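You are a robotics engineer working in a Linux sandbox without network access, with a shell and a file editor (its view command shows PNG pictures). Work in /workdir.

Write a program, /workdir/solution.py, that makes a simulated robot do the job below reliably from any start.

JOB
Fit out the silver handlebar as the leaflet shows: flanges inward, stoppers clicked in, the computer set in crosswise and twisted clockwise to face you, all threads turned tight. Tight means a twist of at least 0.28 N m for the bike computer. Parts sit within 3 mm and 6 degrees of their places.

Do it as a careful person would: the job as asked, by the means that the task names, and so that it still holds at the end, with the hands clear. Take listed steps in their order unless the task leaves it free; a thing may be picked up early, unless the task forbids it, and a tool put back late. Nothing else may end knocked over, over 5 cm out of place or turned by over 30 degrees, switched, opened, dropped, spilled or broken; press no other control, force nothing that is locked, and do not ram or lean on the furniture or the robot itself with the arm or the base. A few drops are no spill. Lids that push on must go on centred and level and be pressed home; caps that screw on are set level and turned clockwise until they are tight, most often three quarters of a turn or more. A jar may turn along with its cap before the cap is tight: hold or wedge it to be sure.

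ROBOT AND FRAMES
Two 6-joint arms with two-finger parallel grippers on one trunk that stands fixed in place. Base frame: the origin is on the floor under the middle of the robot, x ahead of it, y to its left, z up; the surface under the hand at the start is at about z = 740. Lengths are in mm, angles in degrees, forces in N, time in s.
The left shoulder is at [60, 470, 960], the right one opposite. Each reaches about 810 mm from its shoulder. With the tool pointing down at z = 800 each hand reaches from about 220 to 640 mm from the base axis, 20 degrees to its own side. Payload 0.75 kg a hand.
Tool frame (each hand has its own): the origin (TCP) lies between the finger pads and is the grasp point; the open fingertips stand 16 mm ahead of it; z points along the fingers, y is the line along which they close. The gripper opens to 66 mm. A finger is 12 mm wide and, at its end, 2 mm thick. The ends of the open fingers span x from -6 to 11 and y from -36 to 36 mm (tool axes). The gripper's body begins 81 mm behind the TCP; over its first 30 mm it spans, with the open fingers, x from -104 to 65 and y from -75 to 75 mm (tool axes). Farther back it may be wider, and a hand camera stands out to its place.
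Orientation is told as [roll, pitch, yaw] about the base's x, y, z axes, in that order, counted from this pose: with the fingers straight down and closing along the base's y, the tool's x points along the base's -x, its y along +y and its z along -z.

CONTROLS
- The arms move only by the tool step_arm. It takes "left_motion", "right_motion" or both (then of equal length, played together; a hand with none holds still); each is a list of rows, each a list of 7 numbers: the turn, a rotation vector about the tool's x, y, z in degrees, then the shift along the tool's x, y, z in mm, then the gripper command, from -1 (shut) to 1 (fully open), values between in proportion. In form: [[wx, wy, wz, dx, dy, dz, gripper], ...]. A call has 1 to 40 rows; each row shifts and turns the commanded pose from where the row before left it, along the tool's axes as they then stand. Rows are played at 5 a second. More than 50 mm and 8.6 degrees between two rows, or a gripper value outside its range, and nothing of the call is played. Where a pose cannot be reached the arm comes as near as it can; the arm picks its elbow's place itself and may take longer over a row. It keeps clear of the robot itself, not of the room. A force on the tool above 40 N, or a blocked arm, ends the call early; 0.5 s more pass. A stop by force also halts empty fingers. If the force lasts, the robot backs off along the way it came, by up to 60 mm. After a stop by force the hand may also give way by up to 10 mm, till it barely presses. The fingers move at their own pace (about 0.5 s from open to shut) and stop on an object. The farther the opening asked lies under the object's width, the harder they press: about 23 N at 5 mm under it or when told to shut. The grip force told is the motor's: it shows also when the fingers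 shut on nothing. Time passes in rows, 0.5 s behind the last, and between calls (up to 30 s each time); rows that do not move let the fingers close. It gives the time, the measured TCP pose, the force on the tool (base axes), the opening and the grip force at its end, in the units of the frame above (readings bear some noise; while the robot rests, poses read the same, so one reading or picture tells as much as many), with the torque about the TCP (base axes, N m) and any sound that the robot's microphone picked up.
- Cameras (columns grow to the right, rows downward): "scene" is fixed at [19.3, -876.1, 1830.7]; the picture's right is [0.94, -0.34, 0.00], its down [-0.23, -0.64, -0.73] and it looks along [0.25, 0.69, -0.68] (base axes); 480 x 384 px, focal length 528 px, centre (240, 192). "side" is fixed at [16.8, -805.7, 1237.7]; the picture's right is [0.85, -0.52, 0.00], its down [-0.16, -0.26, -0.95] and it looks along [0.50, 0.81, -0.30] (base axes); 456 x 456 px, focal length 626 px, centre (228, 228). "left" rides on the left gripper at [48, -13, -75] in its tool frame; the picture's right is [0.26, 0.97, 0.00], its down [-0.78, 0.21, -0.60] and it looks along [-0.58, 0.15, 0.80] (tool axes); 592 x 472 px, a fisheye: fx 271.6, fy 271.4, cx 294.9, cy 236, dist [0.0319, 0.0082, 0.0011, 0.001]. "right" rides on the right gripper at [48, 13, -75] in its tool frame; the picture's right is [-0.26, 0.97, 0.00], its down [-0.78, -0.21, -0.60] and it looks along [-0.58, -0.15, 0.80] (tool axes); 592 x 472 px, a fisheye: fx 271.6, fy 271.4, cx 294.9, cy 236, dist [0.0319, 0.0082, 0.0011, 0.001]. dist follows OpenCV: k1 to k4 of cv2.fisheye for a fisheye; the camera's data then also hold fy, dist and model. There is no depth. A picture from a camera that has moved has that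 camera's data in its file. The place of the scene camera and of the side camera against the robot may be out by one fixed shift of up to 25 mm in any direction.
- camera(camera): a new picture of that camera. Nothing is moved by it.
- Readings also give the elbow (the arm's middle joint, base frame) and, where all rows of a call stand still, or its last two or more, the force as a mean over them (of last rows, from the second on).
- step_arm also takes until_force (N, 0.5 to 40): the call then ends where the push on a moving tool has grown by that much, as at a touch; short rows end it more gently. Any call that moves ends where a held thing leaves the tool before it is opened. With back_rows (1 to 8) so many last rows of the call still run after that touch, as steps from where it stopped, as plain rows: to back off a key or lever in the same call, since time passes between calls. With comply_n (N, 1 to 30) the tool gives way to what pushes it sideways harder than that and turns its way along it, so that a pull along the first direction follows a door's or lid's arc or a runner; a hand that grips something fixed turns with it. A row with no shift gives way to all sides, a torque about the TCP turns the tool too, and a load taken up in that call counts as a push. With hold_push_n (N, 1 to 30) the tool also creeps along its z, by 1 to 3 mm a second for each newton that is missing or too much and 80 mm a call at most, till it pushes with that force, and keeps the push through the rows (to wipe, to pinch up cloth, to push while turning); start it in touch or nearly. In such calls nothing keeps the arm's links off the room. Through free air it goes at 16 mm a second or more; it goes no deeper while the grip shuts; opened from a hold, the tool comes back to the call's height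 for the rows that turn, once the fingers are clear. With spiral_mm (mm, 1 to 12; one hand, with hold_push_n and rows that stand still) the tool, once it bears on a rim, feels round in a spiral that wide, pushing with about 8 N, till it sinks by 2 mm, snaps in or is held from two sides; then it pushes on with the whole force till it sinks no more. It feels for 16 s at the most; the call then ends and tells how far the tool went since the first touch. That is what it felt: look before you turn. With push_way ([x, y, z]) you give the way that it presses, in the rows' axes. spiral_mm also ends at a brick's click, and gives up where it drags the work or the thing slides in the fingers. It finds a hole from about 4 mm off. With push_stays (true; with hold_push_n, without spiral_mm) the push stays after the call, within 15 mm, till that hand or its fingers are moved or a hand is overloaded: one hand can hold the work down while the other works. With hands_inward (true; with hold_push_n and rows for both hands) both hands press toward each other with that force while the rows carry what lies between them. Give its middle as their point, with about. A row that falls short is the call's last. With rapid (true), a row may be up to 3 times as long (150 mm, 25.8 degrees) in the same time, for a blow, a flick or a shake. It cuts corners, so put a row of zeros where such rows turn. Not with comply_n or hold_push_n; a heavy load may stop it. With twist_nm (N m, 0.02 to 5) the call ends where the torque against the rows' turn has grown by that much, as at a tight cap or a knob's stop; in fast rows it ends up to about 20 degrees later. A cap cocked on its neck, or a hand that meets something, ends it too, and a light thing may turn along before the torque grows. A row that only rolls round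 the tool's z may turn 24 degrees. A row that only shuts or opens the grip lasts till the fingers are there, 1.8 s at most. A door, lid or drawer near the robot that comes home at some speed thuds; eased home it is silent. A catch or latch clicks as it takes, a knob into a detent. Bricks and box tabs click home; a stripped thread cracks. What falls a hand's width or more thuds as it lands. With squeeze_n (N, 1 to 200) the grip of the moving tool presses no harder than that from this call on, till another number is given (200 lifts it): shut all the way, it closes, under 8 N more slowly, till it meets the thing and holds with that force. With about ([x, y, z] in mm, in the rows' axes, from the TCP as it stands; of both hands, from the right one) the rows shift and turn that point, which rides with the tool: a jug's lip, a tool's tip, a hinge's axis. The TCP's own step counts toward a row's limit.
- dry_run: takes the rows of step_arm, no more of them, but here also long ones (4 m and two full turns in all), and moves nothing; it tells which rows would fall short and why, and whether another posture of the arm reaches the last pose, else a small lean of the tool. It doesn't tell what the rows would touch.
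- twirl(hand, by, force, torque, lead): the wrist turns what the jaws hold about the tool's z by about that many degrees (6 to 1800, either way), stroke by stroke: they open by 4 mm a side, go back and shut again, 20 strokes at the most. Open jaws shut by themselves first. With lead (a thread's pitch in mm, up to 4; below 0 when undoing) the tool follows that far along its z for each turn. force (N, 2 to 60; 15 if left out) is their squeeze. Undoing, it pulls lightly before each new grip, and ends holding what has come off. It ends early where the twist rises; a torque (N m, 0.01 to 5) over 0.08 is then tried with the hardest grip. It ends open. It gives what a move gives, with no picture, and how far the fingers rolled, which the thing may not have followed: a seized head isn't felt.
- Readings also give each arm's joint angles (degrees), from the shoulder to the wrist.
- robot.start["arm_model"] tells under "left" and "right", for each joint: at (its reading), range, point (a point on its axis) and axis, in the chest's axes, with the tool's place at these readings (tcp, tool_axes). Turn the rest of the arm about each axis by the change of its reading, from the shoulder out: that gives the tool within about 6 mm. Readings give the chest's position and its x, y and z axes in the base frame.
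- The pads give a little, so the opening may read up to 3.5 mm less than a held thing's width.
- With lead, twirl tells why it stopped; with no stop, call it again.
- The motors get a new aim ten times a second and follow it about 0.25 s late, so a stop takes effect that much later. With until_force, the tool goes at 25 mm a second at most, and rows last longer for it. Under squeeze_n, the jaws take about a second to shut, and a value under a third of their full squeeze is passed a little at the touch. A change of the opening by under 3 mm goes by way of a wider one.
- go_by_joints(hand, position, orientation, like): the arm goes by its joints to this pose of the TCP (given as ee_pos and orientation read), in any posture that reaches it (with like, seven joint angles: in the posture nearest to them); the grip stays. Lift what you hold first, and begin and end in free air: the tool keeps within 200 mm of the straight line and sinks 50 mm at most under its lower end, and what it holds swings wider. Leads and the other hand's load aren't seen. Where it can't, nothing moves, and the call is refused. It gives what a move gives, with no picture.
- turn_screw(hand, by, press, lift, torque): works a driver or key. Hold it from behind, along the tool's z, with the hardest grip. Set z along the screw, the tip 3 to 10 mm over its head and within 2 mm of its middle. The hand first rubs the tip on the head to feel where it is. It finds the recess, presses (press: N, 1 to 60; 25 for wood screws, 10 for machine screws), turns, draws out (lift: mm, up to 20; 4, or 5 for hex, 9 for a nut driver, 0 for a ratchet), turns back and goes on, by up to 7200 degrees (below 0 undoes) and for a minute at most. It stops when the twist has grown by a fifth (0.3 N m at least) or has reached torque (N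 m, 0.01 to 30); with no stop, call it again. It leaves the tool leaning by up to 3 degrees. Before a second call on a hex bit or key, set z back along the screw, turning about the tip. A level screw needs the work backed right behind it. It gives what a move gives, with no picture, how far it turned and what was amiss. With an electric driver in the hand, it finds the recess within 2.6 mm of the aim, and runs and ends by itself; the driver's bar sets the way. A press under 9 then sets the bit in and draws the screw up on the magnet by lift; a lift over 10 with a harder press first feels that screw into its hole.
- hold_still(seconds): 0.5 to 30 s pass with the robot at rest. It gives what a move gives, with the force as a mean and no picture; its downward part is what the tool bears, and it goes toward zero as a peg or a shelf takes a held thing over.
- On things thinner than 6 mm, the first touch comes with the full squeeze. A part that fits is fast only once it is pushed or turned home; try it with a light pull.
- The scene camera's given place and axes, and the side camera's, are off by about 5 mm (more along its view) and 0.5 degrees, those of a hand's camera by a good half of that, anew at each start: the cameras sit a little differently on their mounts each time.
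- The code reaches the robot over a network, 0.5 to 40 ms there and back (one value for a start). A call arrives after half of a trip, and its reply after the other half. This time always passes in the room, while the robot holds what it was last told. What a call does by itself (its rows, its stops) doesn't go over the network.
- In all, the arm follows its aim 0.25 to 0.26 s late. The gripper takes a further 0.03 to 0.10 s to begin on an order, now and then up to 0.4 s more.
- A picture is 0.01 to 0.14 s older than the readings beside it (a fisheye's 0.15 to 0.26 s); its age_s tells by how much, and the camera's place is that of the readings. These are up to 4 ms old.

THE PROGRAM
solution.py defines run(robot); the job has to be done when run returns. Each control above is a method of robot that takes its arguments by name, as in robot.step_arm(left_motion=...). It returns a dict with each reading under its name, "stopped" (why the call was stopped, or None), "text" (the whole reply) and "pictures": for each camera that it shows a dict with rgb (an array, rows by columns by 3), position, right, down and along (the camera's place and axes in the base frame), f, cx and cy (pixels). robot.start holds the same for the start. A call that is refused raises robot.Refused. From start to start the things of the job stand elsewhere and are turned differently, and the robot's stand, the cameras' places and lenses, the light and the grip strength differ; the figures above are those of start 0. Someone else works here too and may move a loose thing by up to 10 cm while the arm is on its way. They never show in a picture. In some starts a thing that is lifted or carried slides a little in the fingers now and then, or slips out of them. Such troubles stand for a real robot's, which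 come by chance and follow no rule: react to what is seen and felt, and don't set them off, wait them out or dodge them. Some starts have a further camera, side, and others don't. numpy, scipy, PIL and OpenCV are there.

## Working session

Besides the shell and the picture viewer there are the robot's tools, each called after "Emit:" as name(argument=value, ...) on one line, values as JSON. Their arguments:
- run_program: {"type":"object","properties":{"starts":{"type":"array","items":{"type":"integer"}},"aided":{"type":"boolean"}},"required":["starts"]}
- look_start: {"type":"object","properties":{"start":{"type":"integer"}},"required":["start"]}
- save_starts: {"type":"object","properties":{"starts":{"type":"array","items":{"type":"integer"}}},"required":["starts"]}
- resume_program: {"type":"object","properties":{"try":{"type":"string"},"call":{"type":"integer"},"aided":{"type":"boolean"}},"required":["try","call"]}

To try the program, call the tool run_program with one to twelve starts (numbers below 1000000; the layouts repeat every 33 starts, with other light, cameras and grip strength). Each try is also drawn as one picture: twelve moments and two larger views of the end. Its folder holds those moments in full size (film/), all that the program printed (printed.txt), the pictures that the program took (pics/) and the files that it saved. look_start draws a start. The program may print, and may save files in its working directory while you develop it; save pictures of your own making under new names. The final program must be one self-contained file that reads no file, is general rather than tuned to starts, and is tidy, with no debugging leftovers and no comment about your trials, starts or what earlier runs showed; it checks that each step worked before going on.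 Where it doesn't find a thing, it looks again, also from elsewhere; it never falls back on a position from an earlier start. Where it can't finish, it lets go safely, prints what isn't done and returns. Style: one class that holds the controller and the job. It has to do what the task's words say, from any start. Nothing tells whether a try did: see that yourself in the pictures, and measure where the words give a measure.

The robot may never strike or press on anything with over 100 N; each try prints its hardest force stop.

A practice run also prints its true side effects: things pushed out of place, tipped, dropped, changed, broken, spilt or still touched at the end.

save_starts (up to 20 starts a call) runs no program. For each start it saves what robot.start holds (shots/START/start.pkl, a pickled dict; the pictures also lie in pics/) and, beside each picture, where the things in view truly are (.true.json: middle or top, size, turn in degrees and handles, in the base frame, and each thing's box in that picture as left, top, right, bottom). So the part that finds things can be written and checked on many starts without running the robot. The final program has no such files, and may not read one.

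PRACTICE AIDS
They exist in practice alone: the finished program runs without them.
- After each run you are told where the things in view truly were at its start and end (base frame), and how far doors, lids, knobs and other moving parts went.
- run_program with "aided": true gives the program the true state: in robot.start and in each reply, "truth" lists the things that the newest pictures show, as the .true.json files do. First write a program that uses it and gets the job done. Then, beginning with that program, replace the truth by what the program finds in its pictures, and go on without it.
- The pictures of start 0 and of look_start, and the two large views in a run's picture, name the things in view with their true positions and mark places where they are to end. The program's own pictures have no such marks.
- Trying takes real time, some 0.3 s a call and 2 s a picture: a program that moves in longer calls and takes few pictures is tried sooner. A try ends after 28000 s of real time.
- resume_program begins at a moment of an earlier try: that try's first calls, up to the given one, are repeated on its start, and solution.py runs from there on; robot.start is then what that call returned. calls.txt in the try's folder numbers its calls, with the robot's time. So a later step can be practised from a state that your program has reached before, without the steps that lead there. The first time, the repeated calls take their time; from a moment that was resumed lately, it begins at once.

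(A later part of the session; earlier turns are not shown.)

```bash
cd /workdir && sed -n 1430,1880p solution.py
```

```text
        path = [self.loaded(hand, pose, min(k, 1) * force, at) for k, pose in enumerate(swings)]
        self.follow({hand: path}, free=False)

    def push_along(self, hand, goal, home):
        """Slides the held part in along the bar to that station, presses it home if told to, and lets it go."""
        part, axis = self.held[hand], self.ends[hand][:3, 2]
        front, up = part["solid"]["tubes"][-1][1], self.carried(hand)[:3, 1]

        def lined_up():
            """The part's station and middle, and the tool pose in which it lies true on the bar there."""
            P = self.carried(hand)
            guided = np.clip(self.station(hand, P) + front, 0, 2 * front)
            bearing = front - guided / 2
            if guided < 35:
                P = axis_frame(apply(P, bearing * EZ) - bearing * axis, axis, up)
            return self.station(hand, P), P[:3, 3], P @ inverse(part["in_hand"])

        s, at, T = lined_up()
        for _ in range(16):
            before, stroke = s, min(goal - s, 16 if s < 0 else 30)
            if stroke < 2.5:
                break
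            self.slide(hand, shifted(T, stroke * axis), 5, free=False)
            s, at, T = lined_up()
            if s - before < 0.4 * stroke and goal - s > 5:
                self.wiggle(hand, T, 7 * axis, at)
                s, at, T = lined_up()
            if s - before < 1:
                break
        if home:
            self.press(hand, T, 7 * axis, at)
        self.relax(hand)
        part["pressed"] = home
        part["pose"], self.held[hand] = self.on_bar(hand, self.station(hand, self.carried(hand))), None
        self.fingers(hand, RELEASE)
        self.slide(hand, drawn_back(self.tool(hand), 40))

    def reach_on_bar(self, hand, part, hold):
        """The tool pose for this hold on a part that is on the bar, from which the part can be pushed to its seat."""
        cost, T = self.threading(hand, inverse(hold), np.array([self.station(hand, part["pose"]), part["seat"][1]]))
        if cost == np.inf:
            raise RuntimeError(f"the {part['solid']['name']} cannot be reached on the bar")
        return shifted(T, (part["pose"] - self.ends[hand])[:3, 3])

    def regrip(self, hand, part):
        """Takes a part that is on the bar anew, with no finger ahead of it."""
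        pitch, depth = (45, 7) if part["solid"] is STOPPER else (12, 3)
        hold = holding(np.eye(4), 25 if part["solid"] is GRIP else flush(pitch, depth) - 0.7, 0, pitch, depth)
        T = self.reach_on_bar(hand, part, hold)
        self.opening[hand] = RELEASE
        self.travel(hand, drawn_back(T, 35))
        self.slide(hand, T, 6)
        self.settle(hand, T, 0.8, 2)
        self.fingers(hand, 0)
        part["in_hand"], self.held[hand] = inverse(hold), part

    def click_in(self, hand, part):
        """Pushes on a stopper's head with the shut fingertips until it clicks."""
        axis, T = self.ends[hand][:3, 2], self.reach_on_bar(hand, part, holding(np.eye(4), -9, 0, 45, 15))
        self.opening[hand] = 0
        self.travel(hand, shifted(T, -18 * axis))
        self.slide(hand, shifted(T, -4 * axis), 5)
        self.settle(hand, shifted(T, -4 * axis), 1.5, 2)
        T = shifted(T, (part["seat"][1] - self.station(hand, part["pose"])) * axis)
        self.slide(hand, shifted(T, -2 * axis), 3, free=False)
        for force in (9, 14, 19):
            self.press(hand, T, force * axis, apply(T, 15 * EZ))
            if self.clicked:
                break
        self.slide(hand, shifted(T, -15 * axis), 5, free=False)
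        self.opening[hand] = RELEASE
        self.travel(hand, drawn_back(T, 40))

    def choose(self, hand, solid, seat):
        """The part that is laid out for this seat: on this hand's side, and an inner collar by its grip's flange."""
        lying = [part for part in self.parts if "seat" not in part]
        lying.sort(key=lambda part: -SIDE[hand] * part["pose"][1, 3])
        grips, own = ([part for part in lying if part["solid"] is kind] for kind in (GRIP, solid))
        if not own:
            raise RuntimeError(f"no {solid['name']} was found")
        if seat == SEATS[0][2] and grips:
            return min(own[:2], key=lambda part: np.linalg.norm(part["pose"][:3, 3] - apply(grips[0]["pose"], 94 * EZ)))
        return own[0]

    def fit_part(self, hand, solid, seat):
        """Puts a part of this kind on its seat, or finishes seating the one that is there."""
        part = next((part for part in self.parts if part.get("seat") == (hand, seat)), None)
        self.make_way(hand)
        if part is None:
            if seat == SEATS[0][2]:
                self.sight_end(hand)
            part = self.choose(hand, solid, seat)
            grasps = self.grasps(solid, lambda in_hand: self.mounting(hand, solid, in_hand, seat)[0])
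            self.pick(part, self.stage(part, {hand: grasps}))
            self.clicked = False
            self.thread(hand, seat)
            self.push_along(hand, *((seat, True) if solid is GRIP else (min(part["reach"], seat - 4), False)))
        for _ in range(4):
            gap = seat - self.locate_on_bar(hand, part)
            if self.clicked if solid is STOPPER else gap < 2.5 and part.get("pressed"):
                return
            if solid is STOPPER and gap < 12:
                self.click_in(hand, part)
            else:
                self.regrip(hand, part)
                self.push_along(hand, *((seat - 4, False) if solid is STOPPER else (seat, True)))
        raise RuntimeError(f"the {solid['name']} does not go home")

    # ------------------------------------------------------------------ fitting the computer

    def in_socket(self, hand, yaw, height=0.0):
        """The computer's pose in or over the mount as this hand sees it; at yaw 0 it faces the rider."""
        place = np.multiply.outer(SET_IN + np.asarray(height), EZ)
        return self.sockets[hand] @ frame(about(2, np.asarray(yaw) * DEG), place)

    def nearer_hand(self):
        """The hand on whose side the mount stands."""
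        return "left" if self.stand[1, 3] > 0 else "right"

    def bearing(self, hand):
        """The direction from this hand's shoulder to the mount."""
        x, y, _ = self.stand[:3, 3] - self.shoulder[hand]
        return np.arctan2(y, x) / DEG

    def poised(self, hand, tilt, height):
        """The computer's pose crosswise over the mount, tipped toward the robot about the ring's near rim."""
        rim = np.array([0, 17, -SET_IN])
        return self.in_socket(hand, CROSSWISE, height) @ frame(about(0, -np.asarray(tilt) * DEG), rim) @ frame(p=-rim)

    def setting(self, hand, in_hand):
        """What it costs to set the computer in when it is held like that, and how far it is tipped for it."""
        tilts = np.arange(0, 37, 2.0)
        q = self.joints(hand, self.poised(hand, tilts[:, None], np.array([1, 25])) @ inverse(in_hand))
        cost = (tilts / 11) ** 2 + self.strain(hand, q).max(1)
        some = cost < np.inf
        if some.any():
            cost[some] += self.crowding(*(gap.min(1) for gap in self.gaps(hand, q[some], 58, self.fixtures)))
        return cost.min(), tilts[cost.argmin()]

    def view_mount(self, hand, swing=0.0):
        """A picture of the mount from above and behind."""
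        self.make_way(hand)
        R = about(2, (self.bearing(hand) + swing) * DEG)
        for back in range(35, 200, 10):
            T = downward(self.stand[:3, 3] + R @ (-back, 0, 62), self.bearing(hand) + swing, 25)
            if self.leeway(hand, self.joints(hand, T)) > 8:
                break
        self.travel(hand, T)
        return self.look(hand)

    def sight_socket(self, hand, views):
        """Measures the mount closely with this hand's camera."""
        T, share = self.fit(MOUNT, self.sockets[hand], views, (3, 3, 2, 0.5, 0.5, 0.1))
        if share > 0.5:
            self.sockets[hand] = frame(self.stand[:3, :3], T[:3, 3])

    def read_computer(self, part):
        """Looks at the computer on the mount and notes its yaw; tells whether it sits in the socket."""
        hand = self.nearer_hand()
        yaw, views, others = part["yaw"], [], [other for other in self.parts if other is not part]
        spread = 3, 3, 1, 3, 3, 10
        for swing in (0, 20, -20):
            views.append(self.view_mount(hand, swing))
            best = (None, 0.0)
            for off in sorted(range(-180, 180, 12), key=abs):
                best = better(best, self.fit(COMPUTER, self.in_socket(hand, yaw + off), views, spread))
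                if best[1] > 0.8:
                    break
            if best[1] > 0.55:
                best = better(best, self.fit(COMPUTER, best[0] @ END_FOR_END, views, spread))
                local = inverse(self.in_socket(hand, yaw)) @ best[0]
                part["pose"], part["yaw"] = best[0], yaw + np.arctan2(local[1, 0], local[0, 0]) / DEG
                self.parts = others + [part]
                return np.hypot(*local[:2, 3]) < 3 and local[2, 3] < 2 and local[2, 2] > np.cos(4 * DEG)
        self.parts = others
        raise RuntimeError("the computer is not on the mount")

    def hover(self, hand, tilt):
        """Lowers the computer to just over the mount, checking its hold on the way; tells whether it got there."""
        for height in (8, 2, 2, 2):
            goal = self.poised(hand, tilt, height + max(3 - tilt / 4, 0))
            T = goal @ inverse(self.held[hand]["in_hand"])
            if self.leeway(hand, self.joints(hand, T)) < -2:
                break
            self.slide(hand, T, 4)
            self.settle(hand, T, 0.6 if height < 5 else 1.5)
            seen = self.check_hold(hand, self.look(hand))
            miss = np.abs(difference(self.carried(hand), goal))
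            if seen and height < 5 and (miss < (1.3, 1.3, 2, 4 * DEG, 4 * DEG, 1.5 * DEG)).all():
                return True
        return False

    def set_in(self, part):
        """Takes the computer, holds it crosswise just over the mount and lets it settle into it."""
        uses = {hand: self.grasps(COMPUTER, lambda in_hand: self.setting(hand, in_hand)[0]) for hand in HANDS}
        plan = self.stage(part, uses)
        hand, views = plan["hand"], []
        for looking in () if "seat" in part else (*{self.nearer_hand()} - {hand}, hand):
            self.opening[looking] = OPEN
            views = [self.view_mount(looking, swing) for swing in (-20, 20)]
            self.sight_socket(looking, views)
        self.pick(part, plan)
        for _ in range(3):
            cost, tilt = self.setting(hand, part["in_hand"])
            if cost == np.inf:
                break
            self.travel(hand, self.poised(hand, tilt, 25) @ inverse(part["in_hand"]))
            views.append(self.look(hand))
            self.check_hold(hand, views[-1])
            self.sight_socket(hand, views)
            if self.hover(hand, tilt):
                part.update(seat="mount", yaw=CROSSWISE, turned=False, pose=self.in_socket(hand, CROSSWISE))
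                self.let_go(hand)
                return
            self.slide(hand, shifted(self.tool(hand), 20 * EZ), 5)
        raise RuntimeError("the computer cannot be brought over the mount")

    def let_go(self, hand):
        """Releases the computer on the mount and draws the hand away."""
        self.held[hand] = None
        self.fingers(hand, OPEN)
        self.slide(hand, drawn_up(self.tool(hand), 28))

    def sweep(self, hand, grasp, yaws):
        """The cost of each step of turning the computer through these yaws in this grasp."""
        q = self.joints(hand, self.in_socket(hand, yaws) @ grasp)
        cost = self.strain(hand, q)
        some = cost < np.inf
        if some.any():
            cost[some] += self.crowding(*self.gaps(hand, q[some], 56, self.fixtures)) / 4
        return cost

    def plan_twist(self, lowest):
        """The best hand and grasp to turn the computer down to this yaw, and the highest yaw they can start from."""
        yaws, plans = lowest + np.arange(0, 103, 4.0), []
        for hand in HANDS:
            for lean in (30, 38, 42, 46):
                for along in (-12, -20, -26):
                    for roll in (0, -7, 7, -13, 13, -16, 16):
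                        grasp = clasping(0, lean, along, roll, 7 - abs(roll) / 4)
                        cost = np.maximum.accumulate(self.sweep(hand, grasp, yaws))
                        highest = yaws[cost <= max(cost[4] + 1, 3)].max()
                        plans.append({"cost": cost[4] + (roll / 10) ** 2 + (along / 30) ** 2 - highest / 60,
                                      "hand": hand, "grasp": grasp, "highest": highest})
        return min(plans, key=lambda plan: plan["cost"])

    def twist(self, part, plan, lowest):
        """Turns the computer clockwise in a pinch, to this yaw or against its stop; tells whether it is tight."""
        hand, grasp = plan["hand"], plan["grasp"]
        self.make_way(hand)
        self.opening[hand] = OPEN
        T = self.in_socket(hand, part["yaw"]) @ grasp
        self.travel(hand, drawn_up(T, 32))
        self.slide(hand, T, 5)
        self.settle(hand, T, 1.8, 8)
        self.fingers(hand, 0)
        part["in_hand"], self.held[hand] = inverse(grasp), part
        yaws = np.arange(part["yaw"], lowest, -1.5)
        path = self.joints(hand, self.in_socket(hand, yaws, -4) @ grasp)
        path = path[np.minimum.accumulate(self.leeway(hand, path)) > -3]
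        quick, torque = max(np.count_nonzero(yaws > 6), 1), 0.0
        for rows in [path[:quick:2], *path[quick:, None]]:
            self.follow({hand: rows}, free=False)
            local = inverse(self.stand) @ self.carried(hand)
            part["yaw"], torque = np.arctan2(local[1, 0], local[0, 0]) / DEG, self.reply[hand + "_wrist_torque"][2]
            if torque > 0.7:
                break
        self.let_go(hand)
        return torque > 0.55

    @staticmethod
    def pushing(poses, sense, end, heading, lean, off=0.0):
        """Tool poses whose shut fingertips lie near this end, so far off the side that turns the computer this way."""
        R = downward((0, 0, 0), heading, lean)[:3, :3]
        edges = (SHUT_FINGERS - SHUT_FINGERS[0]) @ R.T
        edges = edges[edges[:, 2] < 6.5] * (1, 1, 0)
        outward, inward = end * poses[..., :3, 0], sense * end * poses[..., :3, 1]
        ahead = inward @ edges.T
        touching = softmax(ahead / 1.5, axis=-1) @ edges
        lever, out = 23 - (touching * outward).sum(-1), 23 + off + ahead.max(-1)
        point = poses[..., :3, 3] + lever[..., None] * outward - out[..., None] * inward - 7.5 * EZ
        return frame(R, point - R @ SHUT_FINGERS[0])

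    def plan_nudge(self, part, pose, by, steepest):
        """The best push of a fingertip to turn the computer from this pose by that angle, or as far as one push goes.

        The fingers point at most steepest degrees away from the way they push.
        """
        sense, blocks = np.sign(by), self.obstacles(part)
        turns = np.linspace(0, by, int(abs(by) / 3) + 2)
        shortfall = np.where(np.abs(turns) > 7, np.abs(turns - by) / 3, np.inf)
        poses = pose @ frame(about(2, turns * DEG))
        plans = [{"cost": np.inf, "hand": HANDS[0]}]
        for hand in HANDS:
            x, y, _ = pose[:3, 3] - self.shoulder[hand]
            for end in (-1, 1):
                for heading in np.arctan2(y, x) / DEG + np.arange(-40, 41, 10):
                    slant = np.arccos(sense * end * poses[:, :3, 1] @ about(2, heading * DEG)[:, 0]) / DEG
                    for lean in (20, 28, 36, 43, 48, 52, 56) if slant[0] < steepest else ():
                        q = self.joints(hand, self.pushing(poses, sense, end, heading, lean, np.array([[0], [8]])))
                        cost = (3 * self.strain(hand, q) + self.crowding(*self.gaps(hand, q, 0, blocks)) / 4).max(0)
                        cost = np.where(slant < steepest, cost + (slant / 55) ** 2, np.inf)
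                        cost = np.maximum.accumulate(cost) + shortfall
                        plans.append({"cost": cost.min(), "hand": hand, "how": (sense, end, heading, lean),
                                      "by": turns[cost.argmin()]})
        return min(plans, key=lambda plan: plan["cost"])

    def nudge(self, part, pose, plan):
        """Turns the computer with a fingertip as planned."""
        if plan["cost"] == np.inf:
            raise RuntimeError("no fingertip can reach the computer")
        hand, how, by = plan["hand"], plan["how"], plan["by"]
        self.make_way(hand)
        self.opening[hand] = 0
        T = self.pushing(pose, *how, 7)
        self.travel(hand, drawn_up(T, 25))
        self.slide(hand, drawn_up(T, 6), 5)
        self.settle(hand, T, 1.8, 8)
        push = down = before = 0.0
        for angle in np.r_[np.linspace(0, by, int(abs(by) / 9) + 2), [by] * 8]:
            poses = pose @ frame(about(2, np.linspace(before, angle, 4)[1:] * DEG))
            way = how[0] * how[1] * poses[-1, :3, 1]
            tools = self.pushing(poses, *how)
            path = [self.loaded(hand, T, push * way - down * EZ, apply(T, 15 * EZ)) for T in tools]
            self.follow({hand: path}, free=False)
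            part["pose"], T, before = poses[-1], tools[-1], angle
            lag = (T - self.tool(hand))[:3, 3]
            push, down = np.clip(push + 0.8 * (lag @ way - 1.5), 0, 18), np.clip(down - 0.2 * lag[2], -2, 3)
            if angle == by and lag @ way < 2:
                break
        T = shifted(self.tool(hand), -8 * way)
        self.slide(hand, T, 4)
        self.slide(hand, drawn_up(T, 25))
        self.opening[hand] = OPEN

    def swivel(self, part):
        """Turns the computer on the table if the fingers then get at it much better; tells whether it did."""
        uses = dict.fromkeys(HANDS, self.grasps(COMPUTER, lambda in_hand: 0))
        pose, best = part["pose"], (self.plan_pick(part, uses)["cost"] - 8, None)
        for by in (30, -30, 50, -50, 70, -70) if best[0] > 0 else ():
            plan = self.plan_nudge(part, pose, by, 65)
            if plan["cost"] < best[0]:
                halfway, part["pose"] = pose @ frame(about(2, np.array([0.5, 1]) * plan["by"] * DEG))
                swept = np.vstack([balls_of(COMPUTER, halfway), balls_of(COMPUTER, part["pose"])])
                if (distances(self.obstacles(part)[1:], swept[:, :3]) > swept[:, 3] - 3).all():
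                    cost = plan["cost"] + self.plan_pick(part, uses)["cost"]
                    best = (cost, plan) if cost < best[0] else best
        part["pose"] = pose
        if best[1]:
            self.nudge(part, pose, best[1])
        return best[1] is not None

    def turn_to(self, part, highest):
        """Turns the computer clockwise in the mount till its yaw is at most this, by a fingertip or in a pinch."""
        pinch, stalled = self.plan_twist(highest - 12), False
        for _ in range(7):
            yaw = part["yaw"]
            if yaw < highest + 1:
                return
            plan = self.plan_nudge(part, self.in_socket(pinch["hand"], yaw), highest - 16 - yaw, 115)
            if yaw < pinch["highest"] + 1 and pinch["cost"] < (np.inf if stalled else plan["cost"] - 10):
                self.twist(part, pinch, highest - 14)
            else:
                self.nudge(part, self.in_socket(plan["hand"], yaw), plan)
                part["yaw"] += plan["by"]
            if not self.read_computer(part):
                raise RuntimeError("the computer has come out of the socket")
            stalled = yaw - part["yaw"] < 4
        raise RuntimeError("the computer does not turn in the mount")

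    def fit_computer(self):
        """Sets the computer in crosswise and twists it tight."""
        not_on_table = {"solid": COMPUTER, "seat": "mount", "yaw": CROSSWISE}
        part = next((part for part in self.parts if part["solid"] is COMPUTER), not_on_table)
        seated = "seat" in part and self.read_computer(part)
        if not seated or not (part.get("turned") or abs(part["yaw"] - CROSSWISE) < ASKEW):
            self.set_in(part)
            if not self.read_computer(part) or abs(part["yaw"] - CROSSWISE) > ASKEW:
                raise RuntimeError("the computer has not settled into the socket")
        part["turned"] = True
        plan = self.plan_twist(-6)
        if plan["cost"] == np.inf:
            raise RuntimeError("no hand can twist the computer")
        self.turn_to(part, plan["highest"])
        tight = self.twist(part, plan, -13)
        if not (self.read_computer(part) and tight and abs(part["yaw"]) < ASKEW + 0.5):
            raise RuntimeError("the computer is not tight")

    # ------------------------------------------------------------------ the job

    def free_hands(self):
        """Lets go of what the hands hold, on the bar or the mount where it is, else on the table, and parks them."""
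        for hand in HANDS:
            part = self.held[hand]
            if part is not None and "seat" not in part:
                self.lay_aside(hand)
            elif part is not None:
                self.relax(hand)
                part["pose"], self.held[hand] = self.carried(hand), None
                self.fingers(hand, part["solid"]["across"] + 14)
                self.slide(hand, drawn_back(self.tool(hand), 40))
        for hand in HANDS:
            self.park(hand)

    def abandon(self, hand):
        """The last resort: lowers the held part as far as there is room under it, and lets it go there."""
        path = self.line(hand, shifted(self.tool(hand), (TABLE - self.carried(hand)[2, 3]) * EZ), 4)
        clear = (self.room(hand, path, self.obstacles()) > -1) & (self.leeway(hand, path) > -4)
        self.held[hand] = None
        self.follow({hand: [self.true_q(hand), *path[np.minimum.accumulate(clear)]]}, free=False)
        self.fingers(hand, OPEN)
        self.slide(hand, drawn_up(self.tool(hand), 50))

    def persist(self, step, *arguments):
        """Carries out a step; after a mishap it looks over the table again and tries anew. Tells whether it worked."""
        for attempt in range(ATTEMPTS):
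            try:
                if self.upset:
                    self.free_hands()
                    self.take_stock(self.survey(SHIFTS[attempt % len(SHIFTS)]))
                self.upset = True
                step(*arguments)
                self.upset = False
                return True
            except self.troubles as trouble:
                print(f"Trouble: {trouble}.")
        return False

    def run(self):
        """Does the job. A step that fails for good ends its own side of the bar, but not the rest."""
        chains = [[(f"the {hand} {name}", self.fit_part, hand, solid, seat) for name, solid, seat in SEATS]
                  for hand in HANDS]
        chains.append([("the computer", self.fit_computer)])
        try:
            self.get_bearings()
            for steps in chains:
                while steps and self.persist(*steps[0][1:]):
                    print(f"Fitted {steps.pop(0)[0]}.")
            self.free_hands()
        except self.troubles as trouble:
            print(f"Giving up: {trouble}.")
        for hand in HANDS:
            if self.held[hand] is not None:
                with suppress(*self.troubles):
                    self.abandon(hand)
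        if any(chains):
            print(f"Not done: {', '.join(step[0] for steps in chains for step in steps)}.")


def run(robot):
    HandlebarJob(robot).run()
```

Emit:
run_program(starts=[330000,330001,330002,330005,330006,330008])

```text
start 330000: the program ran to its end; ended at 866 s after 700 calls; force stops 0; side effects: none; picture: runs/061_start330000/film.png
truly, at the start (base frame, mm): lock collar middle [373.0, 439.0, 772.0], turned -162.0 degrees; lock collar middle [435.0, 262.0, 772.0], turned 19.0 degrees; flanged grip middle [404.0, 350.0, 772.0], turned 15.0 degrees; lock collar middle [510.0, -16.0, 772.0], turned 171.0 degrees; lock collar middle [484.0, -202.0, 772.0], turned -8.0 degrees; flanged grip middle [497.0, -110.0, 772.0], turned -12.0 degrees; bar end stopper middle [419.0, 508.0, 753.0], turned -96.0 degrees; bar end stopper middle [383.0, -91.0, 753.0], turned -2.0 degrees; bike computer middle [405.0, 74.0, 750.0], turned -35.0 degrees; finned pad middle [500.0, -461.0, 771.0], turned -90.0 degrees; finned pad middle [500.0, -513.0, 771.0], turned -90.0 degrees; pad board middle [500.0, -485.0, 752.0], turned -90.0 degrees; left grip rest middle [417.0, 315.0, 756.0], turned -71.0 degrees; pin board middle [500.0, -755.0, 754.0], turned -90.0 degrees; right grip rest middle [492.0, -146.0, 756.0], turned -98.0 degrees
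truly, at the end (base frame, mm): lock collar middle [790.0, 565.0, 744.0], turned -151.0 degrees; lock collar middle [577.0, 316.0, 865.0], turned 6.0 degrees; flanged grip middle [571.0, 377.0, 865.0], turned 6.0 degrees; lock collar middle [577.0, -146.0, 865.0], turned -6.0 degrees; lock collar middle [564.0, -268.0, 865.0], turned 174.0 degrees; flanged grip middle [571.0, -207.0, 865.0], turned -6.0 degrees; bar end stopper middle [419.0, 508.0, 753.0], turned -96.0 degrees; bar end stopper middle [564.0, -269.0, 865.0], turned 174.0 degrees; bike computer middle [668.0, 85.0, 887.0], turned -91.0 degrees; finned pad middle [500.0, -513.0, 771.0], turned -90.0 degrees; finned pad middle [500.0, -461.0, 771.0], turned -90.0 degrees; pad board middle [500.0, -485.0, 752.0], turned -90.0 degrees; left grip rest middle [416.0, 315.0, 756.0], turned -71.0 degrees; cassette lockring middle [398.0, 772.0, 765.0], turned -90.0 degrees; pin board middle [500.0, -755.0, 754.0], turned -90.0 degrees; sprocket spacer middle [480.0, 792.0, 767.0], turned -90.0 degrees
Fitted the right inner collar.
Fitted the right grip.
Fitted the right outer collar.
Fitted the right stopper.
Trouble: the collar slipped out of the left hand.
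Fitted the left inner collar.
Fitted the left grip.
Trouble: no collar was found.
Trouble: no collar was found.
Trouble: no collar was found.
Trouble: no collar was found.
Trouble: no collar was found.
Trouble: the computer is not where it was.
Fitted the computer.
Not done: the left outer collar, the left stopper.

start 330001: the program ran to its end; ended at 658 s after 461 calls; force stops 0; side effects: none; picture: runs/061_start330001/film.png
truly, at the start (base frame, mm): lock collar middle [386.0, 376.0, 772.0], turned -175.0 degrees; lock collar middle [408.0, 189.0, 772.0], turned 7.0 degrees; flanged grip middle [397.0, 282.0, 772.0], turned 2.0 degrees; lock collar middle [316.0, -111.0, 772.0], turned 177.0 degrees; lock collar middle [312.0, -299.0, 772.0], turned -1.0 degrees; flanged grip middle [314.0, -205.0, 772.0], turned -6.0 degrees; bar end stopper middle [421.0, -50.0, 761.0], turned 97.0 degrees; bar end stopper middle [443.0, -168.0, 753.0], turned 27.0 degrees; bike computer middle [281.0, 91.0, 750.0], turned -152.0 degrees; right grip rest middle [313.0, -242.0, 756.0], turned -91.0 degrees; left grip rest middle [402.0, 245.0, 756.0], turned -83.0 degrees
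truly, at the end (base frame, mm): lock collar middle [477.0, 216.0, 865.0], turned 6.0 degrees; lock collar middle [464.0, 338.0, 865.0], turned 5.0 degrees; flanged grip middle [471.0, 277.0, 865.0], turned 6.0 degrees; lock collar middle [477.0, -246.0, 865.0], turned -6.0 degrees; lock collar middle [464.0, -368.0, 865.0], turned 176.0 degrees; flanged grip middle [471.0, -307.0, 865.0], turned 174.0 degrees; bar end stopper middle [464.0, 339.0, 865.0], turned -174.0 degrees; bar end stopper middle [464.0, -369.0, 865.0], turned -6.0 degrees; bike computer middle [568.0, -15.0, 887.0], turned -90.0 degrees; finned pad middle [400.0, -561.0, 771.0], turned -90.0 degrees; finned pad middle [400.0, -613.0, 771.0], turned -90.0 degrees; pad board middle [400.0, -585.0, 752.0], turned -90.0 degrees; cassette lockring middle [298.0, 672.0, 765.0], turned -90.0 degrees; eleven tooth sprocket middle [298.0, 757.0, 766.0], turned -90.0 degrees; right grip rest middle [314.0, -243.0, 756.0], turned -92.0 degrees; left grip rest middle [404.0, 245.0, 756.0], turned -84.0 degrees
Fitted the right inner collar.
Fitted the right grip.
Fitted the right outer collar.
Fitted the right stopper.
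Fitted the left inner collar.
Fitted the left grip.
Fitted the left outer collar.
Fitted the left stopper.
Fitted the computer.

start 330002: the program ran to its end; ended at 654 s after 490 calls; force stops 0; side effects: none; picture: runs/061_start330002/film.png
truly, at the start (base frame, mm): lock collar middle [389.0, 247.0, 772.0], turned -161.0 degrees; lock collar middle [455.0, 71.0, 772.0], turned 21.0 degrees; flanged grip middle [422.0, 159.0, 772.0], turned 16.0 degrees; lock collar middle [400.0, -208.0, 772.0], turned 179.0 degrees; lock collar middle [400.0, -396.0, 772.0], turned 0.0 degrees; flanged grip middle [400.0, -303.0, 772.0], turned -4.0 degrees; bar end stopper middle [307.0, 67.0, 753.0], turned -142.0 degrees; bar end stopper middle [492.0, -253.0, 753.0], turned -50.0 degrees; bike computer middle [312.0, -312.0, 750.0], turned 15.0 degrees; left grip rest middle [435.0, 124.0, 756.0], turned -69.0 degrees; handlebar leaflet middle [670.0, 4.0, 873.0], turned -95.0 degrees; right grip rest middle [400.0, -340.0, 756.0], turned -90.0 degrees
truly, at the end (base frame, mm): lock collar middle [527.0, 116.0, 865.0], turned 6.0 degrees; lock collar middle [514.0, 238.0, 865.0], turned 6.0 degrees; flanged grip middle [521.0, 177.0, 865.0], turned 6.0 degrees; lock collar middle [527.0, -346.0, 865.0], turned -6.0 degrees; lock collar middle [515.0, -468.0, 865.0], turned -6.0 degrees; flanged grip middle [521.0, -407.0, 865.0], turned -6.0 degrees; bar end stopper middle [514.0, 239.0, 865.0], turned 6.0 degrees; bar end stopper middle [515.0, -469.0, 865.0], turned 174.0 degrees; bike computer middle [618.0, -115.0, 887.0], turned -90.0 degrees; cassette lockring middle [348.0, 572.0, 765.0], turned -90.0 degrees; eleven tooth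 sprocket middle [348.0, 657.0, 766.0], turned -90.0 degrees; right grip rest middle [400.0, -340.0, 756.0], turned -90.0 degrees; sprocket spacer middle [500.0, 556.0, 767.0], turned -90.0 degrees; finned pad middle [450.0, -661.0, 771.0], turned -90.0 degrees; twelve tooth sprocket middle [348.0, 742.0, 765.0], turned -90.0 degrees; spacer board middle [420.0, 700.0, 754.0], turned -90.0 degrees
Fitted the right inner collar.
Fitted the right grip.
Fitted the right outer collar.
Fitted the right stopper.
Fitted the left inner collar.
Fitted the left grip.
Fitted the left outer collar.
Trouble: the stopper is not where it was.
Fitted the left stopper.
Fitted the computer.

start 330005: the program ran to its end; ended at 628 s after 451 calls; force stops 0; side effects: none; picture: runs/061_start330005/film.png
truly, at the start (base frame, mm): lock collar middle [400.0, 342.0, 772.0], turned 179.0 degrees; lock collar middle [400.0, 154.0, 772.0], turned 0.0 degrees; flanged grip middle [400.0, 247.0, 772.0], turned -4.0 degrees; lock collar middle [340.0, -59.0, 772.0], turned -157.0 degrees; lock collar middle [416.0, -230.0, 772.0], turned 24.0 degrees; flanged grip middle [379.0, -145.0, 772.0], turned 19.0 degrees; bar end stopper middle [455.0, 160.0, 753.0], turned 94.0 degrees; bar end stopper middle [328.0, -410.0, 753.0], turned -128.0 degrees; bike computer middle [313.0, 84.0, 750.0], turned -105.0 degrees; right grip rest middle [394.0, -179.0, 756.0], turned -66.0 degrees; left grip rest middle [400.0, 210.0, 756.0], turned -90.0 degrees
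truly, at the end (base frame, mm): lock collar middle [527.0, 216.0, 865.0], turned 6.0 degrees; lock collar middle [514.0, 338.0, 865.0], turned -177.0 degrees; flanged grip middle [521.0, 277.0, 865.0], turned -174.0 degrees; lock collar middle [527.0, -246.0, 865.0], turned -6.0 degrees; lock collar middle [514.0, -368.0, 865.0], turned 174.0 degrees; flanged grip middle [521.0, -307.0, 865.0], turned 174.0 degrees; bar end stopper middle [514.0, 339.0, 865.0], turned -174.0 degrees; bar end stopper middle [514.0, -369.0, 865.0], turned 174.0 degrees; bike computer middle [618.0, -15.0, 887.0], turned -90.0 degrees; finned pad middle [450.0, -561.0, 771.0], turned -90.0 degrees; finned pad middle [450.0, -613.0, 771.0], turned -90.0 degrees; cassette lockring middle [348.0, 672.0, 765.0], turned -90.0 degrees; pad board middle [450.0, -585.0, 752.0], turned -90.0 degrees; left grip rest middle [401.0, 210.0, 756.0], turned -90.0 degrees; right grip rest middle [394.0, -179.0, 756.0], turned -67.0 degrees; spacer board middle [420.0, 800.0, 754.0], turned -90.0 degrees
Fitted the right inner collar.
Fitted the right grip.
Fitted the right outer collar.
Fitted the right stopper.
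Fitted the left inner collar.
Fitted the left grip.
Fitted the left outer collar.
Fitted the left stopper.
Fitted the computer.

start 330006: the program ran to its end; ended at 635 s after 433 calls; force stops 0; side effects: none; picture: runs/061_start330006/film.png
truly, at the start (base frame, mm): lock collar middle [349.0, 335.0, 772.0], turned 173.0 degrees; lock collar middle [330.0, 148.0, 772.0], turned -6.0 degrees; flanged grip middle [340.0, 241.0, 772.0], turned -10.0 degrees; lock collar middle [403.0, -113.0, 772.0], turned -178.0 degrees; lock collar middle [414.0, -300.0, 772.0], turned 3.0 degrees; flanged grip middle [408.0, -207.0, 772.0], turned -1.0 degrees; bar end stopper middle [346.0, 400.0, 753.0], turned -138.0 degrees; bar end stopper middle [274.0, -368.0, 753.0], turned 48.0 degrees; bike computer middle [305.0, -89.0, 750.0], turned 146.0 degrees; right grip rest middle [411.0, -244.0, 756.0], turned -86.0 degrees; left grip rest middle [336.0, 205.0, 756.0], turned -96.0 degrees; handlebar leaflet middle [658.0, 86.0, 873.0], turned -83.0 degrees
truly, at the end (base frame, mm): lock collar middle [477.0, 216.0, 865.0], turned 6.0 degrees; lock collar middle [464.0, 338.0, 865.0], turned -174.0 degrees; flanged grip middle [471.0, 277.0, 865.0], turned -174.0 degrees; lock collar middle [477.0, -246.0, 865.0], turned -6.0 degrees; lock collar middle [464.0, -368.0, 865.0], turned -6.0 degrees; flanged grip middle [471.0, -307.0, 865.0], turned 174.0 degrees; bar end stopper middle [464.0, 339.0, 865.0], turned -174.0 degrees; bar end stopper middle [464.0, -369.0, 865.0], turned 174.0 degrees; bike computer middle [568.0, -15.0, 887.0], turned -90.0 degrees; finned pad middle [400.0, -561.0, 771.0], turned -90.0 degrees; finned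 pad middle [400.0, -613.0, 771.0], turned -90.0 degrees; pad board middle [400.0, -585.0, 752.0], turned -90.0 degrees; cassette lockring middle [298.0, 672.0, 765.0], turned -90.0 degrees; eleven tooth sprocket middle [298.0, 757.0, 766.0], turned -90.0 degrees; right grip rest middle [412.0, -244.0, 756.0], turned -87.0 degrees; left grip rest middle [337.0, 205.0, 756.0], turned -96.0 degrees
Fitted the right inner collar.
Fitted the right grip.
Fitted the right outer collar.
Fitted the right stopper.
Fitted the left inner collar.
Fitted the left grip.
Fitted the left outer collar.
Fitted the left stopper.
Fitted the computer.

start 330008: the program ran to its end; ended at 581 s after 419 calls; force stops 0; side effects: none; picture: runs/061_start330008/film.png
truly, at the start (base frame, mm): lock collar middle [389.0, 329.0, 772.0], turned 177.0 degrees; lock collar middle [384.0, 141.0, 772.0], turned -2.0 degrees; flanged grip middle [387.0, 234.0, 772.0], turned -6.0 degrees; lock collar middle [477.0, -201.0, 772.0], turned 175.0 degrees; lock collar middle [464.0, -389.0, 772.0], turned -4.0 degrees; flanged grip middle [470.0, -295.0, 772.0], turned -9.0 degrees; bar end stopper middle [485.0, 142.0, 753.0], turned -92.0 degrees; bar end stopper middle [338.0, -459.0, 753.0], turned 123.0 degrees; bike computer middle [322.0, -109.0, 750.0], turned 164.0 degrees; left grip rest middle [386.0, 197.0, 756.0], turned -92.0 degrees; handlebar leaflet middle [680.0, -86.0, 873.0], turned -74.0 degrees; right grip rest middle [468.0, -332.0, 756.0], turned -94.0 degrees
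truly, at the end (base frame, mm): lock collar middle [527.0, 166.0, 865.0], turned 6.0 degrees; lock collar middle [514.0, 288.0, 865.0], turned 6.0 degrees; flanged grip middle [521.0, 227.0, 865.0], turned 6.0 degrees; lock collar middle [527.0, -296.0, 865.0], turned 174.0 degrees; lock collar middle [514.0, -418.0, 865.0], turned -5.0 degrees; flanged grip middle [521.0, -357.0, 865.0], turned 174.0 degrees; bar end stopper middle [514.0, 289.0, 865.0], turned 6.0 degrees; bar end stopper middle [514.0, -419.0, 865.0], turned 174.0 degrees; bike computer middle [618.0, -65.0, 887.0], turned -90.0 degrees; cassette lockring middle [348.0, 622.0, 765.0], turned -90.0 degrees; finned pad middle [450.0, -611.0, 771.0], turned -90.0 degrees; finned pad middle [450.0, -663.0, 771.0], turned -90.0 degrees; sprocket spacer middle [500.0, 606.0, 767.0], turned -90.0 degrees; pad board middle [450.0, -635.0, 752.0], turned -90.0 degrees; right grip rest middle [467.0, -332.0, 756.0], turned -94.0 degrees; spacer board middle [420.0, 750.0, 754.0], turned -90.0 degrees
Fitted the right inner collar.
Fitted the right grip.
Fitted the right outer collar.
Fitted the right stopper.
Fitted the left inner collar.
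Fitted the left grip.
Fitted the left outer collar.
Fitted the left stopper.
Fitted the computer.
```

```bash
cd /workdir && md5sum solution.py && ls runs/061_start330000/pics | tr '\n' ' ' | head -c 3000; echo; sed -n 215,300p runs/061_start330000/calls.txt | tr '\n' ';'
```

```text
f565cc570f4e6318941276440070e188  solution.py
000_left.json 000_left.png 000_right.json 000_right.png 000_scene.json 000_scene.png 000_side.json 000_side.png 003_right.json 003_right.png 004_left.json 004_left.png 008_right.json 008_right.png 009_left.json 009_left.png 012_right.json 012_right.png 013_left.json 013_left.png 017_right.json 017_right.png 018_left.json 018_left.png 021_right.json 021_right.png 022_left.json 022_left.png 026_right.json 026_right.png 027_left.json 027_left.png 030_right.json 030_right.png 031_left.json 031_left.png 035_right.json 035_right.png 036_left.json 036_left.png 039_right.json 039_right.png 040_left.json 040_left.png 044_right.json 044_right.png 045_left.json 045_left.png 050_right.json 050_right.png 054_right.json 054_right.png 057_right.json 057_right.png 061_right.json 061_right.png 064_right.json 064_right.png 074_right.json 074_right.png 080_right.json 080_right.png 091_right.json 091_right.png 105_right.json 105_right.png 108_right.json 108_right.png 112_right.json 112_right.png 120_right.json 120_right.png 130_right.json 130_right.png 155_right.json 155_right.png 159_right.json 159_right.png 162_right.json 162_right.png 170_right.json 170_right.png 174_right.json 174_right.png 180_right.json 180_right.png 191_right.json 191_right.png 194_right.json 194_right.png 197_right.json 197_right.png 208_right.json 208_right.png 217_right.json 217_right.png 225_right.json 225_right.png 230_left.json 230_left.png 233_left.json 233_left.png 236_left.json 236_left.png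 240_left.json 240_left.png 243_left.json 243_left.png 256_right.json 256_right.png 257_left.json 257_left.png 260_right.json 260_right.png 261_left.json 261_left.png 264_right.json 264_right.png 265_left.json 265_left.png 269_right.json 269_right.png 270_left.json 270_left.png 273_right.json 273_right.png 274_left.json 274_left.png 277_right.json 277_right.png 278_left.json 278_left.png 281_right.json 281_right.png 282_left.json 282_left.png 285_right.json 285_right.png 286_left.json 286_left.png 290_right.json 290_right.png 291_left.json 291_left.png 294_right.json 294_right.png 295_left.json 295_left.png 300_left.json 300_left.png 303_left.json 303_left.png 306_left.json 306_left.png 309_left.json 309_left.png 312_left.json 312_left.png 322_left.json 322_left.png 333_left.json 333_left.png 344_left.json 344_left.png 357_left.json 357_left.png 360_left.json 360_left.png 363_left.json 363_left.png 373_left.json 373_left.png 380_left.json 380_left.png 393_left.json 393_left.png 397_right.json 397_right.png 398_left.json 398_left.png 401_right.json 401_right.png 402_left.json 402_left.png 405_right.json 405_right.png 406_left.json 406_left.png 409_right.json 409_right.png 410_left.json 410_left.png 414_right.json 414_right.png 415_left.json 415_left.png 418_right.json 418_right.png 419_left.json 419_left.png 422_right.json 422_right.png 423_left.json 423_left.png 426_right.json 426_right.png 427_left.json 427_left.png 430_right.json 430_right.png 431_left.json 431_left.png 434_right.json 434_right.p
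215 283.1 s step_arm;216 284.5 s step_arm;217 285.4 s step_arm;218 287.1 s step_arm;219 293.8 s step_arm;220 294.9 s step_arm;221 296.2 s step_arm;222 300.4 s step_arm;223 302.7 s step_arm;224 303.4 s step_arm;225 303.4 s camera;226 303.4 s camera;227 305.2 s step_arm;228 305.9 s step_arm;229 305.9 s camera;230 305.9 s camera;231 308.5 s step_arm;232 309.2 s step_arm;233 309.2 s camera;234 309.2 s camera;235 311.3 s step_arm;236 312.0 s step_arm;237 312.0 s camera;238 312.0 s camera;239 313.6 s step_arm;240 314.3 s step_arm;241 314.3 s camera;242 314.4 s camera;243 317.9 s step_arm;244 318.6 s step_arm;245 318.6 s camera;246 318.6 s camera;247 321.5 s step_arm;248 322.2 s step_arm;249 322.2 s camera;250 322.2 s camera;251 324.8 s step_arm;252 325.5 s step_arm;253 325.5 s camera;254 325.5 s camera;255 327.4 s step_arm;256 328.1 s step_arm;257 328.1 s camera;258 328.2 s camera;259 331.7 s step_arm;260 332.4 s step_arm;261 332.4 s camera;262 332.4 s camera;263 336.1 s step_arm;264 347.8 s step_arm;265 348.5 s step_arm;266 348.5 s camera;267 351.8 s step_arm;268 352.6 s step_arm;269 352.6 s camera;270 354.9 s step_arm;271 355.6 s step_arm;272 355.6 s camera;273 362.2 s step_arm;274 362.9 s step_arm;275 362.9 s camera;276 364.6 s step_arm;277 365.3 s step_arm;278 365.3 s camera;279 366.9 s step_arm;280 367.6 s step_arm;281 368.3 s step_arm;282 369.6 s step_arm;283 370.5 s step_arm;284 372.2 s step_arm;285 379.7 s step_arm;286 380.4 s step_arm;287 380.4 s camera;288 381.8 s step_arm;289 382.5 s step_arm;290 383.2 s step_arm;291 383.9 s step_arm;292 384.6 s step_arm;293 385.3 s step_arm;294 386.1 s step_arm;295 390.6 s step_arm;296 391.3 s step_arm;297 391.3 s camera;298 393.4 s step_arm;299 395.1 s step_arm;300 396.8 s step_arm;
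```

View /workdir/runs/061_start330000/film.png

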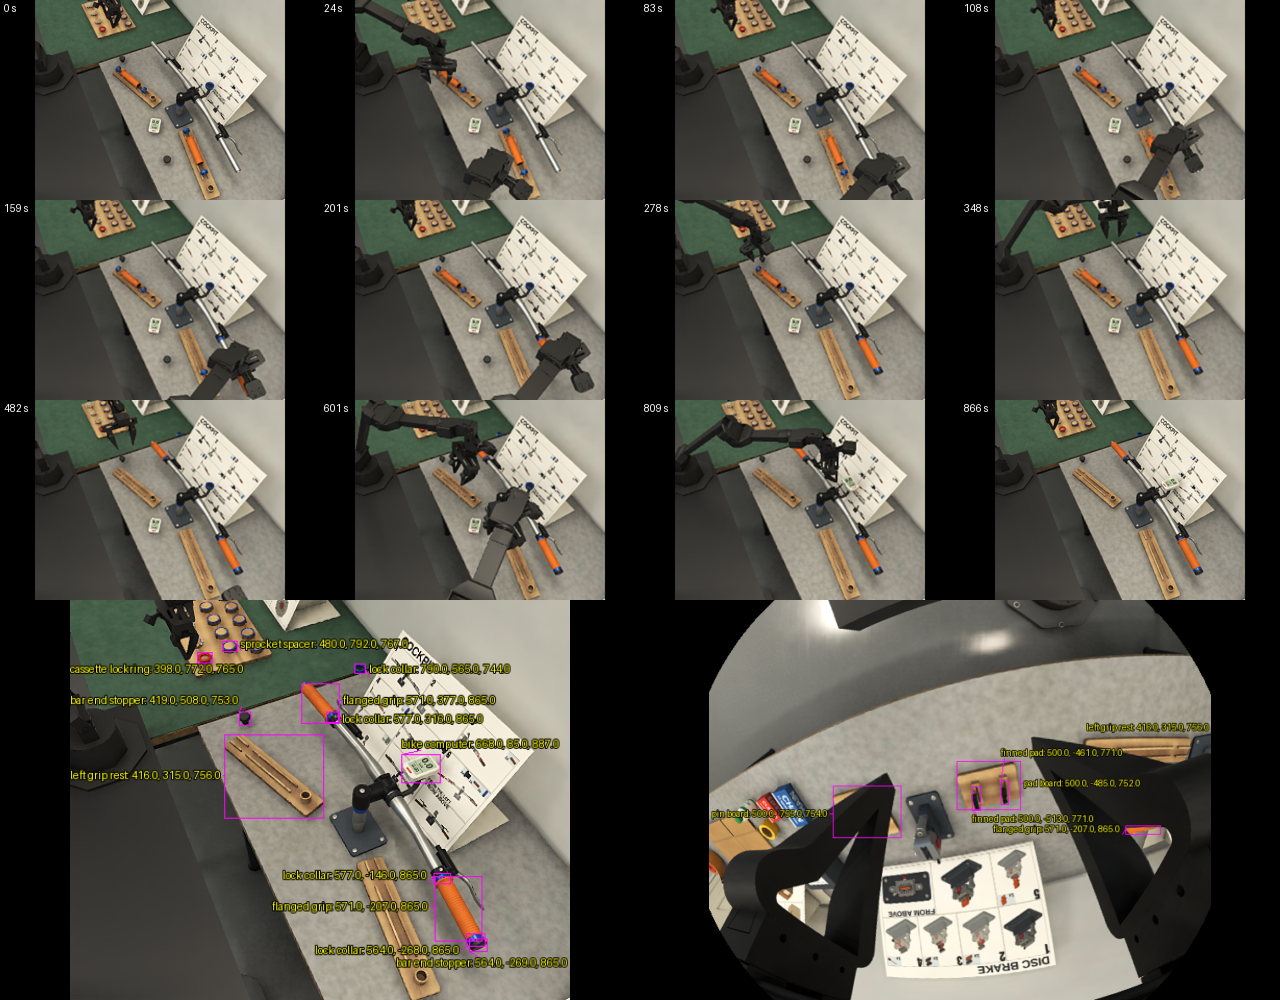

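```bash
cd /workdir && sed -n 196,216p runs/061_start330000/calls.txt | tr '\n' ';'; echo; cat build.sh; ls src; cat util.py | head -80; python3 - <<'E'
import glob, cv2, numpy as np
sel=['240','243','257','261','265','270','274','278','282','286','291','295']
ims=[]
for s in sel:
    f=f'runs/061_start330000/pics/{s}_left.png'
    im=cv2.imread(f); im=cv2.resize(im,(355,283)); cv2.putText(im,f.split('/')[-1],(5,15),0,0.5,(0,255,255),1); ims.append(im)
rows=[np.hstack(ims[i:i+4]) for i in range(0,12,4)]
cv2.imwrite('view/slip_330000.png',np.vstack(rows))
E
```

```text
196 255.9 s step_arm;197 255.9 s camera;198 260.0 s step_arm;199 263.5 s step_arm;200 264.2 s step_arm;201 264.2 s camera;202 267.4 s step_arm;203 268.1 s step_arm;204 268.1 s camera;205 270.4 s step_arm;206 271.1 s step_arm;207 271.1 s camera;208 277.8 s step_arm;209 278.5 s step_arm;210 278.5 s camera;211 280.1 s step_arm;212 280.8 s step_arm;213 280.8 s camera;214 282.4 s step_arm;215 283.1 s step_arm;216 284.5 s step_arm;
#!/bin/bash
# build.sh [experiment]
cd /workdir/src
if [ -z "$1" ]; then cat [0-9]*.py > ../solution.py; else cat $(ls [0-8]*.py) dev_base.py $1 > ../solution.py; fi
cat $(ls [0-8]*.py) dev_base.py > ../job.py
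python3 -m py_compile ../solution.py
00_head.py
05_shapes.py
06_room.py
10_arm.py
20_calib.py
30_vision.py
35_find.py
40_plan.py
45_survey.py
50_pick.py
55_bar.py
60_computer.py
70_job.py
90_run.py
dev_base.py
e1.py
e10.py
e11.py
e12.py
e13.py
e14.py
e15.py
e16.py
e17.py
e2.py
e3.py
e4.py
e5.py
e6.py
e7.py
e8.py
e9.py
ex_lib.py
full.py
quiet.py
import os; os.environ.setdefault('OMP_NUM_THREADS','1'); os.environ.setdefault('OPENBLAS_NUM_THREADS','1')
from job import *
import re, glob, json, sys
import __main__; __main__.Refused=type("Refused",(Exception,),{})
class FakeRobot:
    def __init__(s,start): s.start=start
def load(run,fresh=True,name="log"):
    d=pickle.load(open(f'/workdir/runs/{run}/{name}.pkl','rb'))
    j=Dev(FakeRobot(d["start"]))
    if fresh: j.views=d['views']; j.hist=d['hist']
    else:
        j.__dict__.update(d)
        if 'mount' in d: j.eye=d['mount']
    return j
def truth(n):
    th={}
    for f in glob.glob(f'/workdir/shots/{n%33}/pics/*.true.json'):
        for t in json.load(open(f))['things']: th[(t['name'],tuple(t['centre']))]=t
    return list(th.values())
def show(ims,cols,name='a',sc=1):
    ims=[cv2.resize(i,None,fx=sc,fy=sc,interpolation=cv2.INTER_AREA if sc<1 else cv2.INTER_CUBIC) if sc!=1 else i for i in ims]
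    H=max(i.shape[0] for i in ims); W=max(i.shape[1] for i in ims); rows=(len(ims)+cols-1)//cols
    M=np.zeros((rows*H,cols*W,3),np.uint8)
    for k,i in enumerate(ims): M[k//cols*H:k//cols*H+i.shape[0],k%cols*W:k%cols*W+i.shape[1]]=i if i.ndim==3 else i[...,None]
    cv2.imwrite(f'/workdir/view/{name}.png',M[:,:,::-1])
def loadcal(run):
    j=load(run); j.offset,j.mount,fx=pickle.load(open(f'/workdir/cal_{run}.pkl','rb'))
    for v,f in zip(j.views,fx): v['fix']=f
    return j
def bright(im,g=0.55): return (255*(im/255.)**g).astype(np.uint8)
def overlay(j,solid,T,v,size=None,sc=3,g=0.7,pad=15,im=None):
    L=inverse(j.camera(v))@T; P,N=outline(solid,inverse(L)[:3,3]); px=to_pixels(v['lens'],apply(L,P))
    lo=np.maximum(px.min(0)-pad,0).astype(int); hi=np.minimum(px.max(0)+pad,[591,471]).astype(int)
    if (hi-lo).min()<8: return None
    if size: sc=size/(hi-lo).max()
    im=cv2.resize((bright(v['rgb'],g) if im is None else im)[lo[1]:hi[1],lo[0]:hi[0]],None,fx=sc,fy=sc,interpolation=cv2.INTER_CUBIC)
    for p in (px-lo+.5)*sc-.5: cv2.circle(im,(int(p[0]*8),int(p[1]*8)),8,(0,255,0),-1,cv2.LINE_AA,3)
    cv2.putText(im,str(v.get('n','')),(2,12),0,.45,(255,255,0),1)
    return im
def load5(run):
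    import geo0
    V,X=geo0.load(run); j=loadcal('006_start13'); j.views=[]
    for n,p in enumerate(V):
        j.views.append({'hand':p['h'],'rgb':np.array(p['rgb']),'width':66.,'lens':j.lens['left'],'pose':frame(p['R'],p['C']),'n':n})
    j.camera=lambda v:v['pose']
    return j
def tposes(things):
    out=[]
    for t in things:
        c=np.array(t['centre'],float); y=t['yaw']*DEG
        if abs(c[1])>560: continue
        ax=np.array([-np.sin(y),np.cos(y),0])
        if t['name']=='lock collar': out.append(('collar',COLLAR,axis_frame(c,ax,EZ)))
        if t['name']=='flanged grip': out.append(('grip',GRIP,axis_frame(c,ax,EZ)))
        if t['name']=='bar end stopper': out.append(('stopper',STOPPER,axis_frame(c+[0,0,9],-EZ,EY)))
        if t['name']=='bike computer': out.append(('computer',COMPUTER,frame(about(2,y+np.pi/2),c+[0,0,10])))
    return out
def nearest(j,solid,T,n=4,views=None):
    sc=[]
    for v in views or j.views:
        e=j.edges(solid,T,v,1)
        if e: sc.append((len(e[0])*np.median(e[3]),v['n'],v))
    return [s[2] for s in sorted(sc,key=lambda s:-s[0])[:n]]
def shapefit(make,p,groups,its=5,spread=(5,5,5,10,10,.1),prior=1.):
    # groups: list of [j,T,views]; joint Gauss-Newton over shape and poses
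    p=np.array(p,float); p0=p.copy()
    for it in range(its):
        S=make(p); n=len(p); H=np.zeros((n+6*len(groups),)*2); g=np.zeros(len(H)); H[:n,:n]=np.eye(n)/prior**2; g[:n]=(p0-p)/prior**2; rs=[]
        for gi,G in enumerate(groups):
            j,T,V=G; T,sh=j.fit(S,T,V,spread,(2.5,1.5,1,.7,.7)); G[1]=T
            idx=np.r_[:n,n+6*gi:n+6*gi+6]; H[idx[n:],idx[n:]]+=(np.array(spread)*np.repeat([1,DEG],3))**-2.
            for v in V:
                e=j.edges(S,T,v,1)
                if not e: continue
                P,N,off,sc,con=e; eye=(inverse(T)@j.camera(v))[:3,3]; Js=[]
                for k in range(n):
                    P2,N2=outline(make(p+.1*np.eye(n)[k]),eye); d=np.linalg.norm(P[:,None]-P2[None],axis=2); b=d.argmin(1)
                    Js.append(((P2[b]-P)*N).sum(1)/.1*(d.min(1)<.3))
                J=np.c_[np.array(Js).T,N,np.cross(P,N)]; noise=.4/sc+.05; w=np.clip(con/.15,0,1)**2/(1+(off/1.5/noise)**2)**2/(4*noise**2)
                H[np.ix_(idx,idx)]+=J.T@(J*w[:,None]); g[idx]+=J.T@(w*off); rs+=list(np.abs(off*sc)[con>.1])
```

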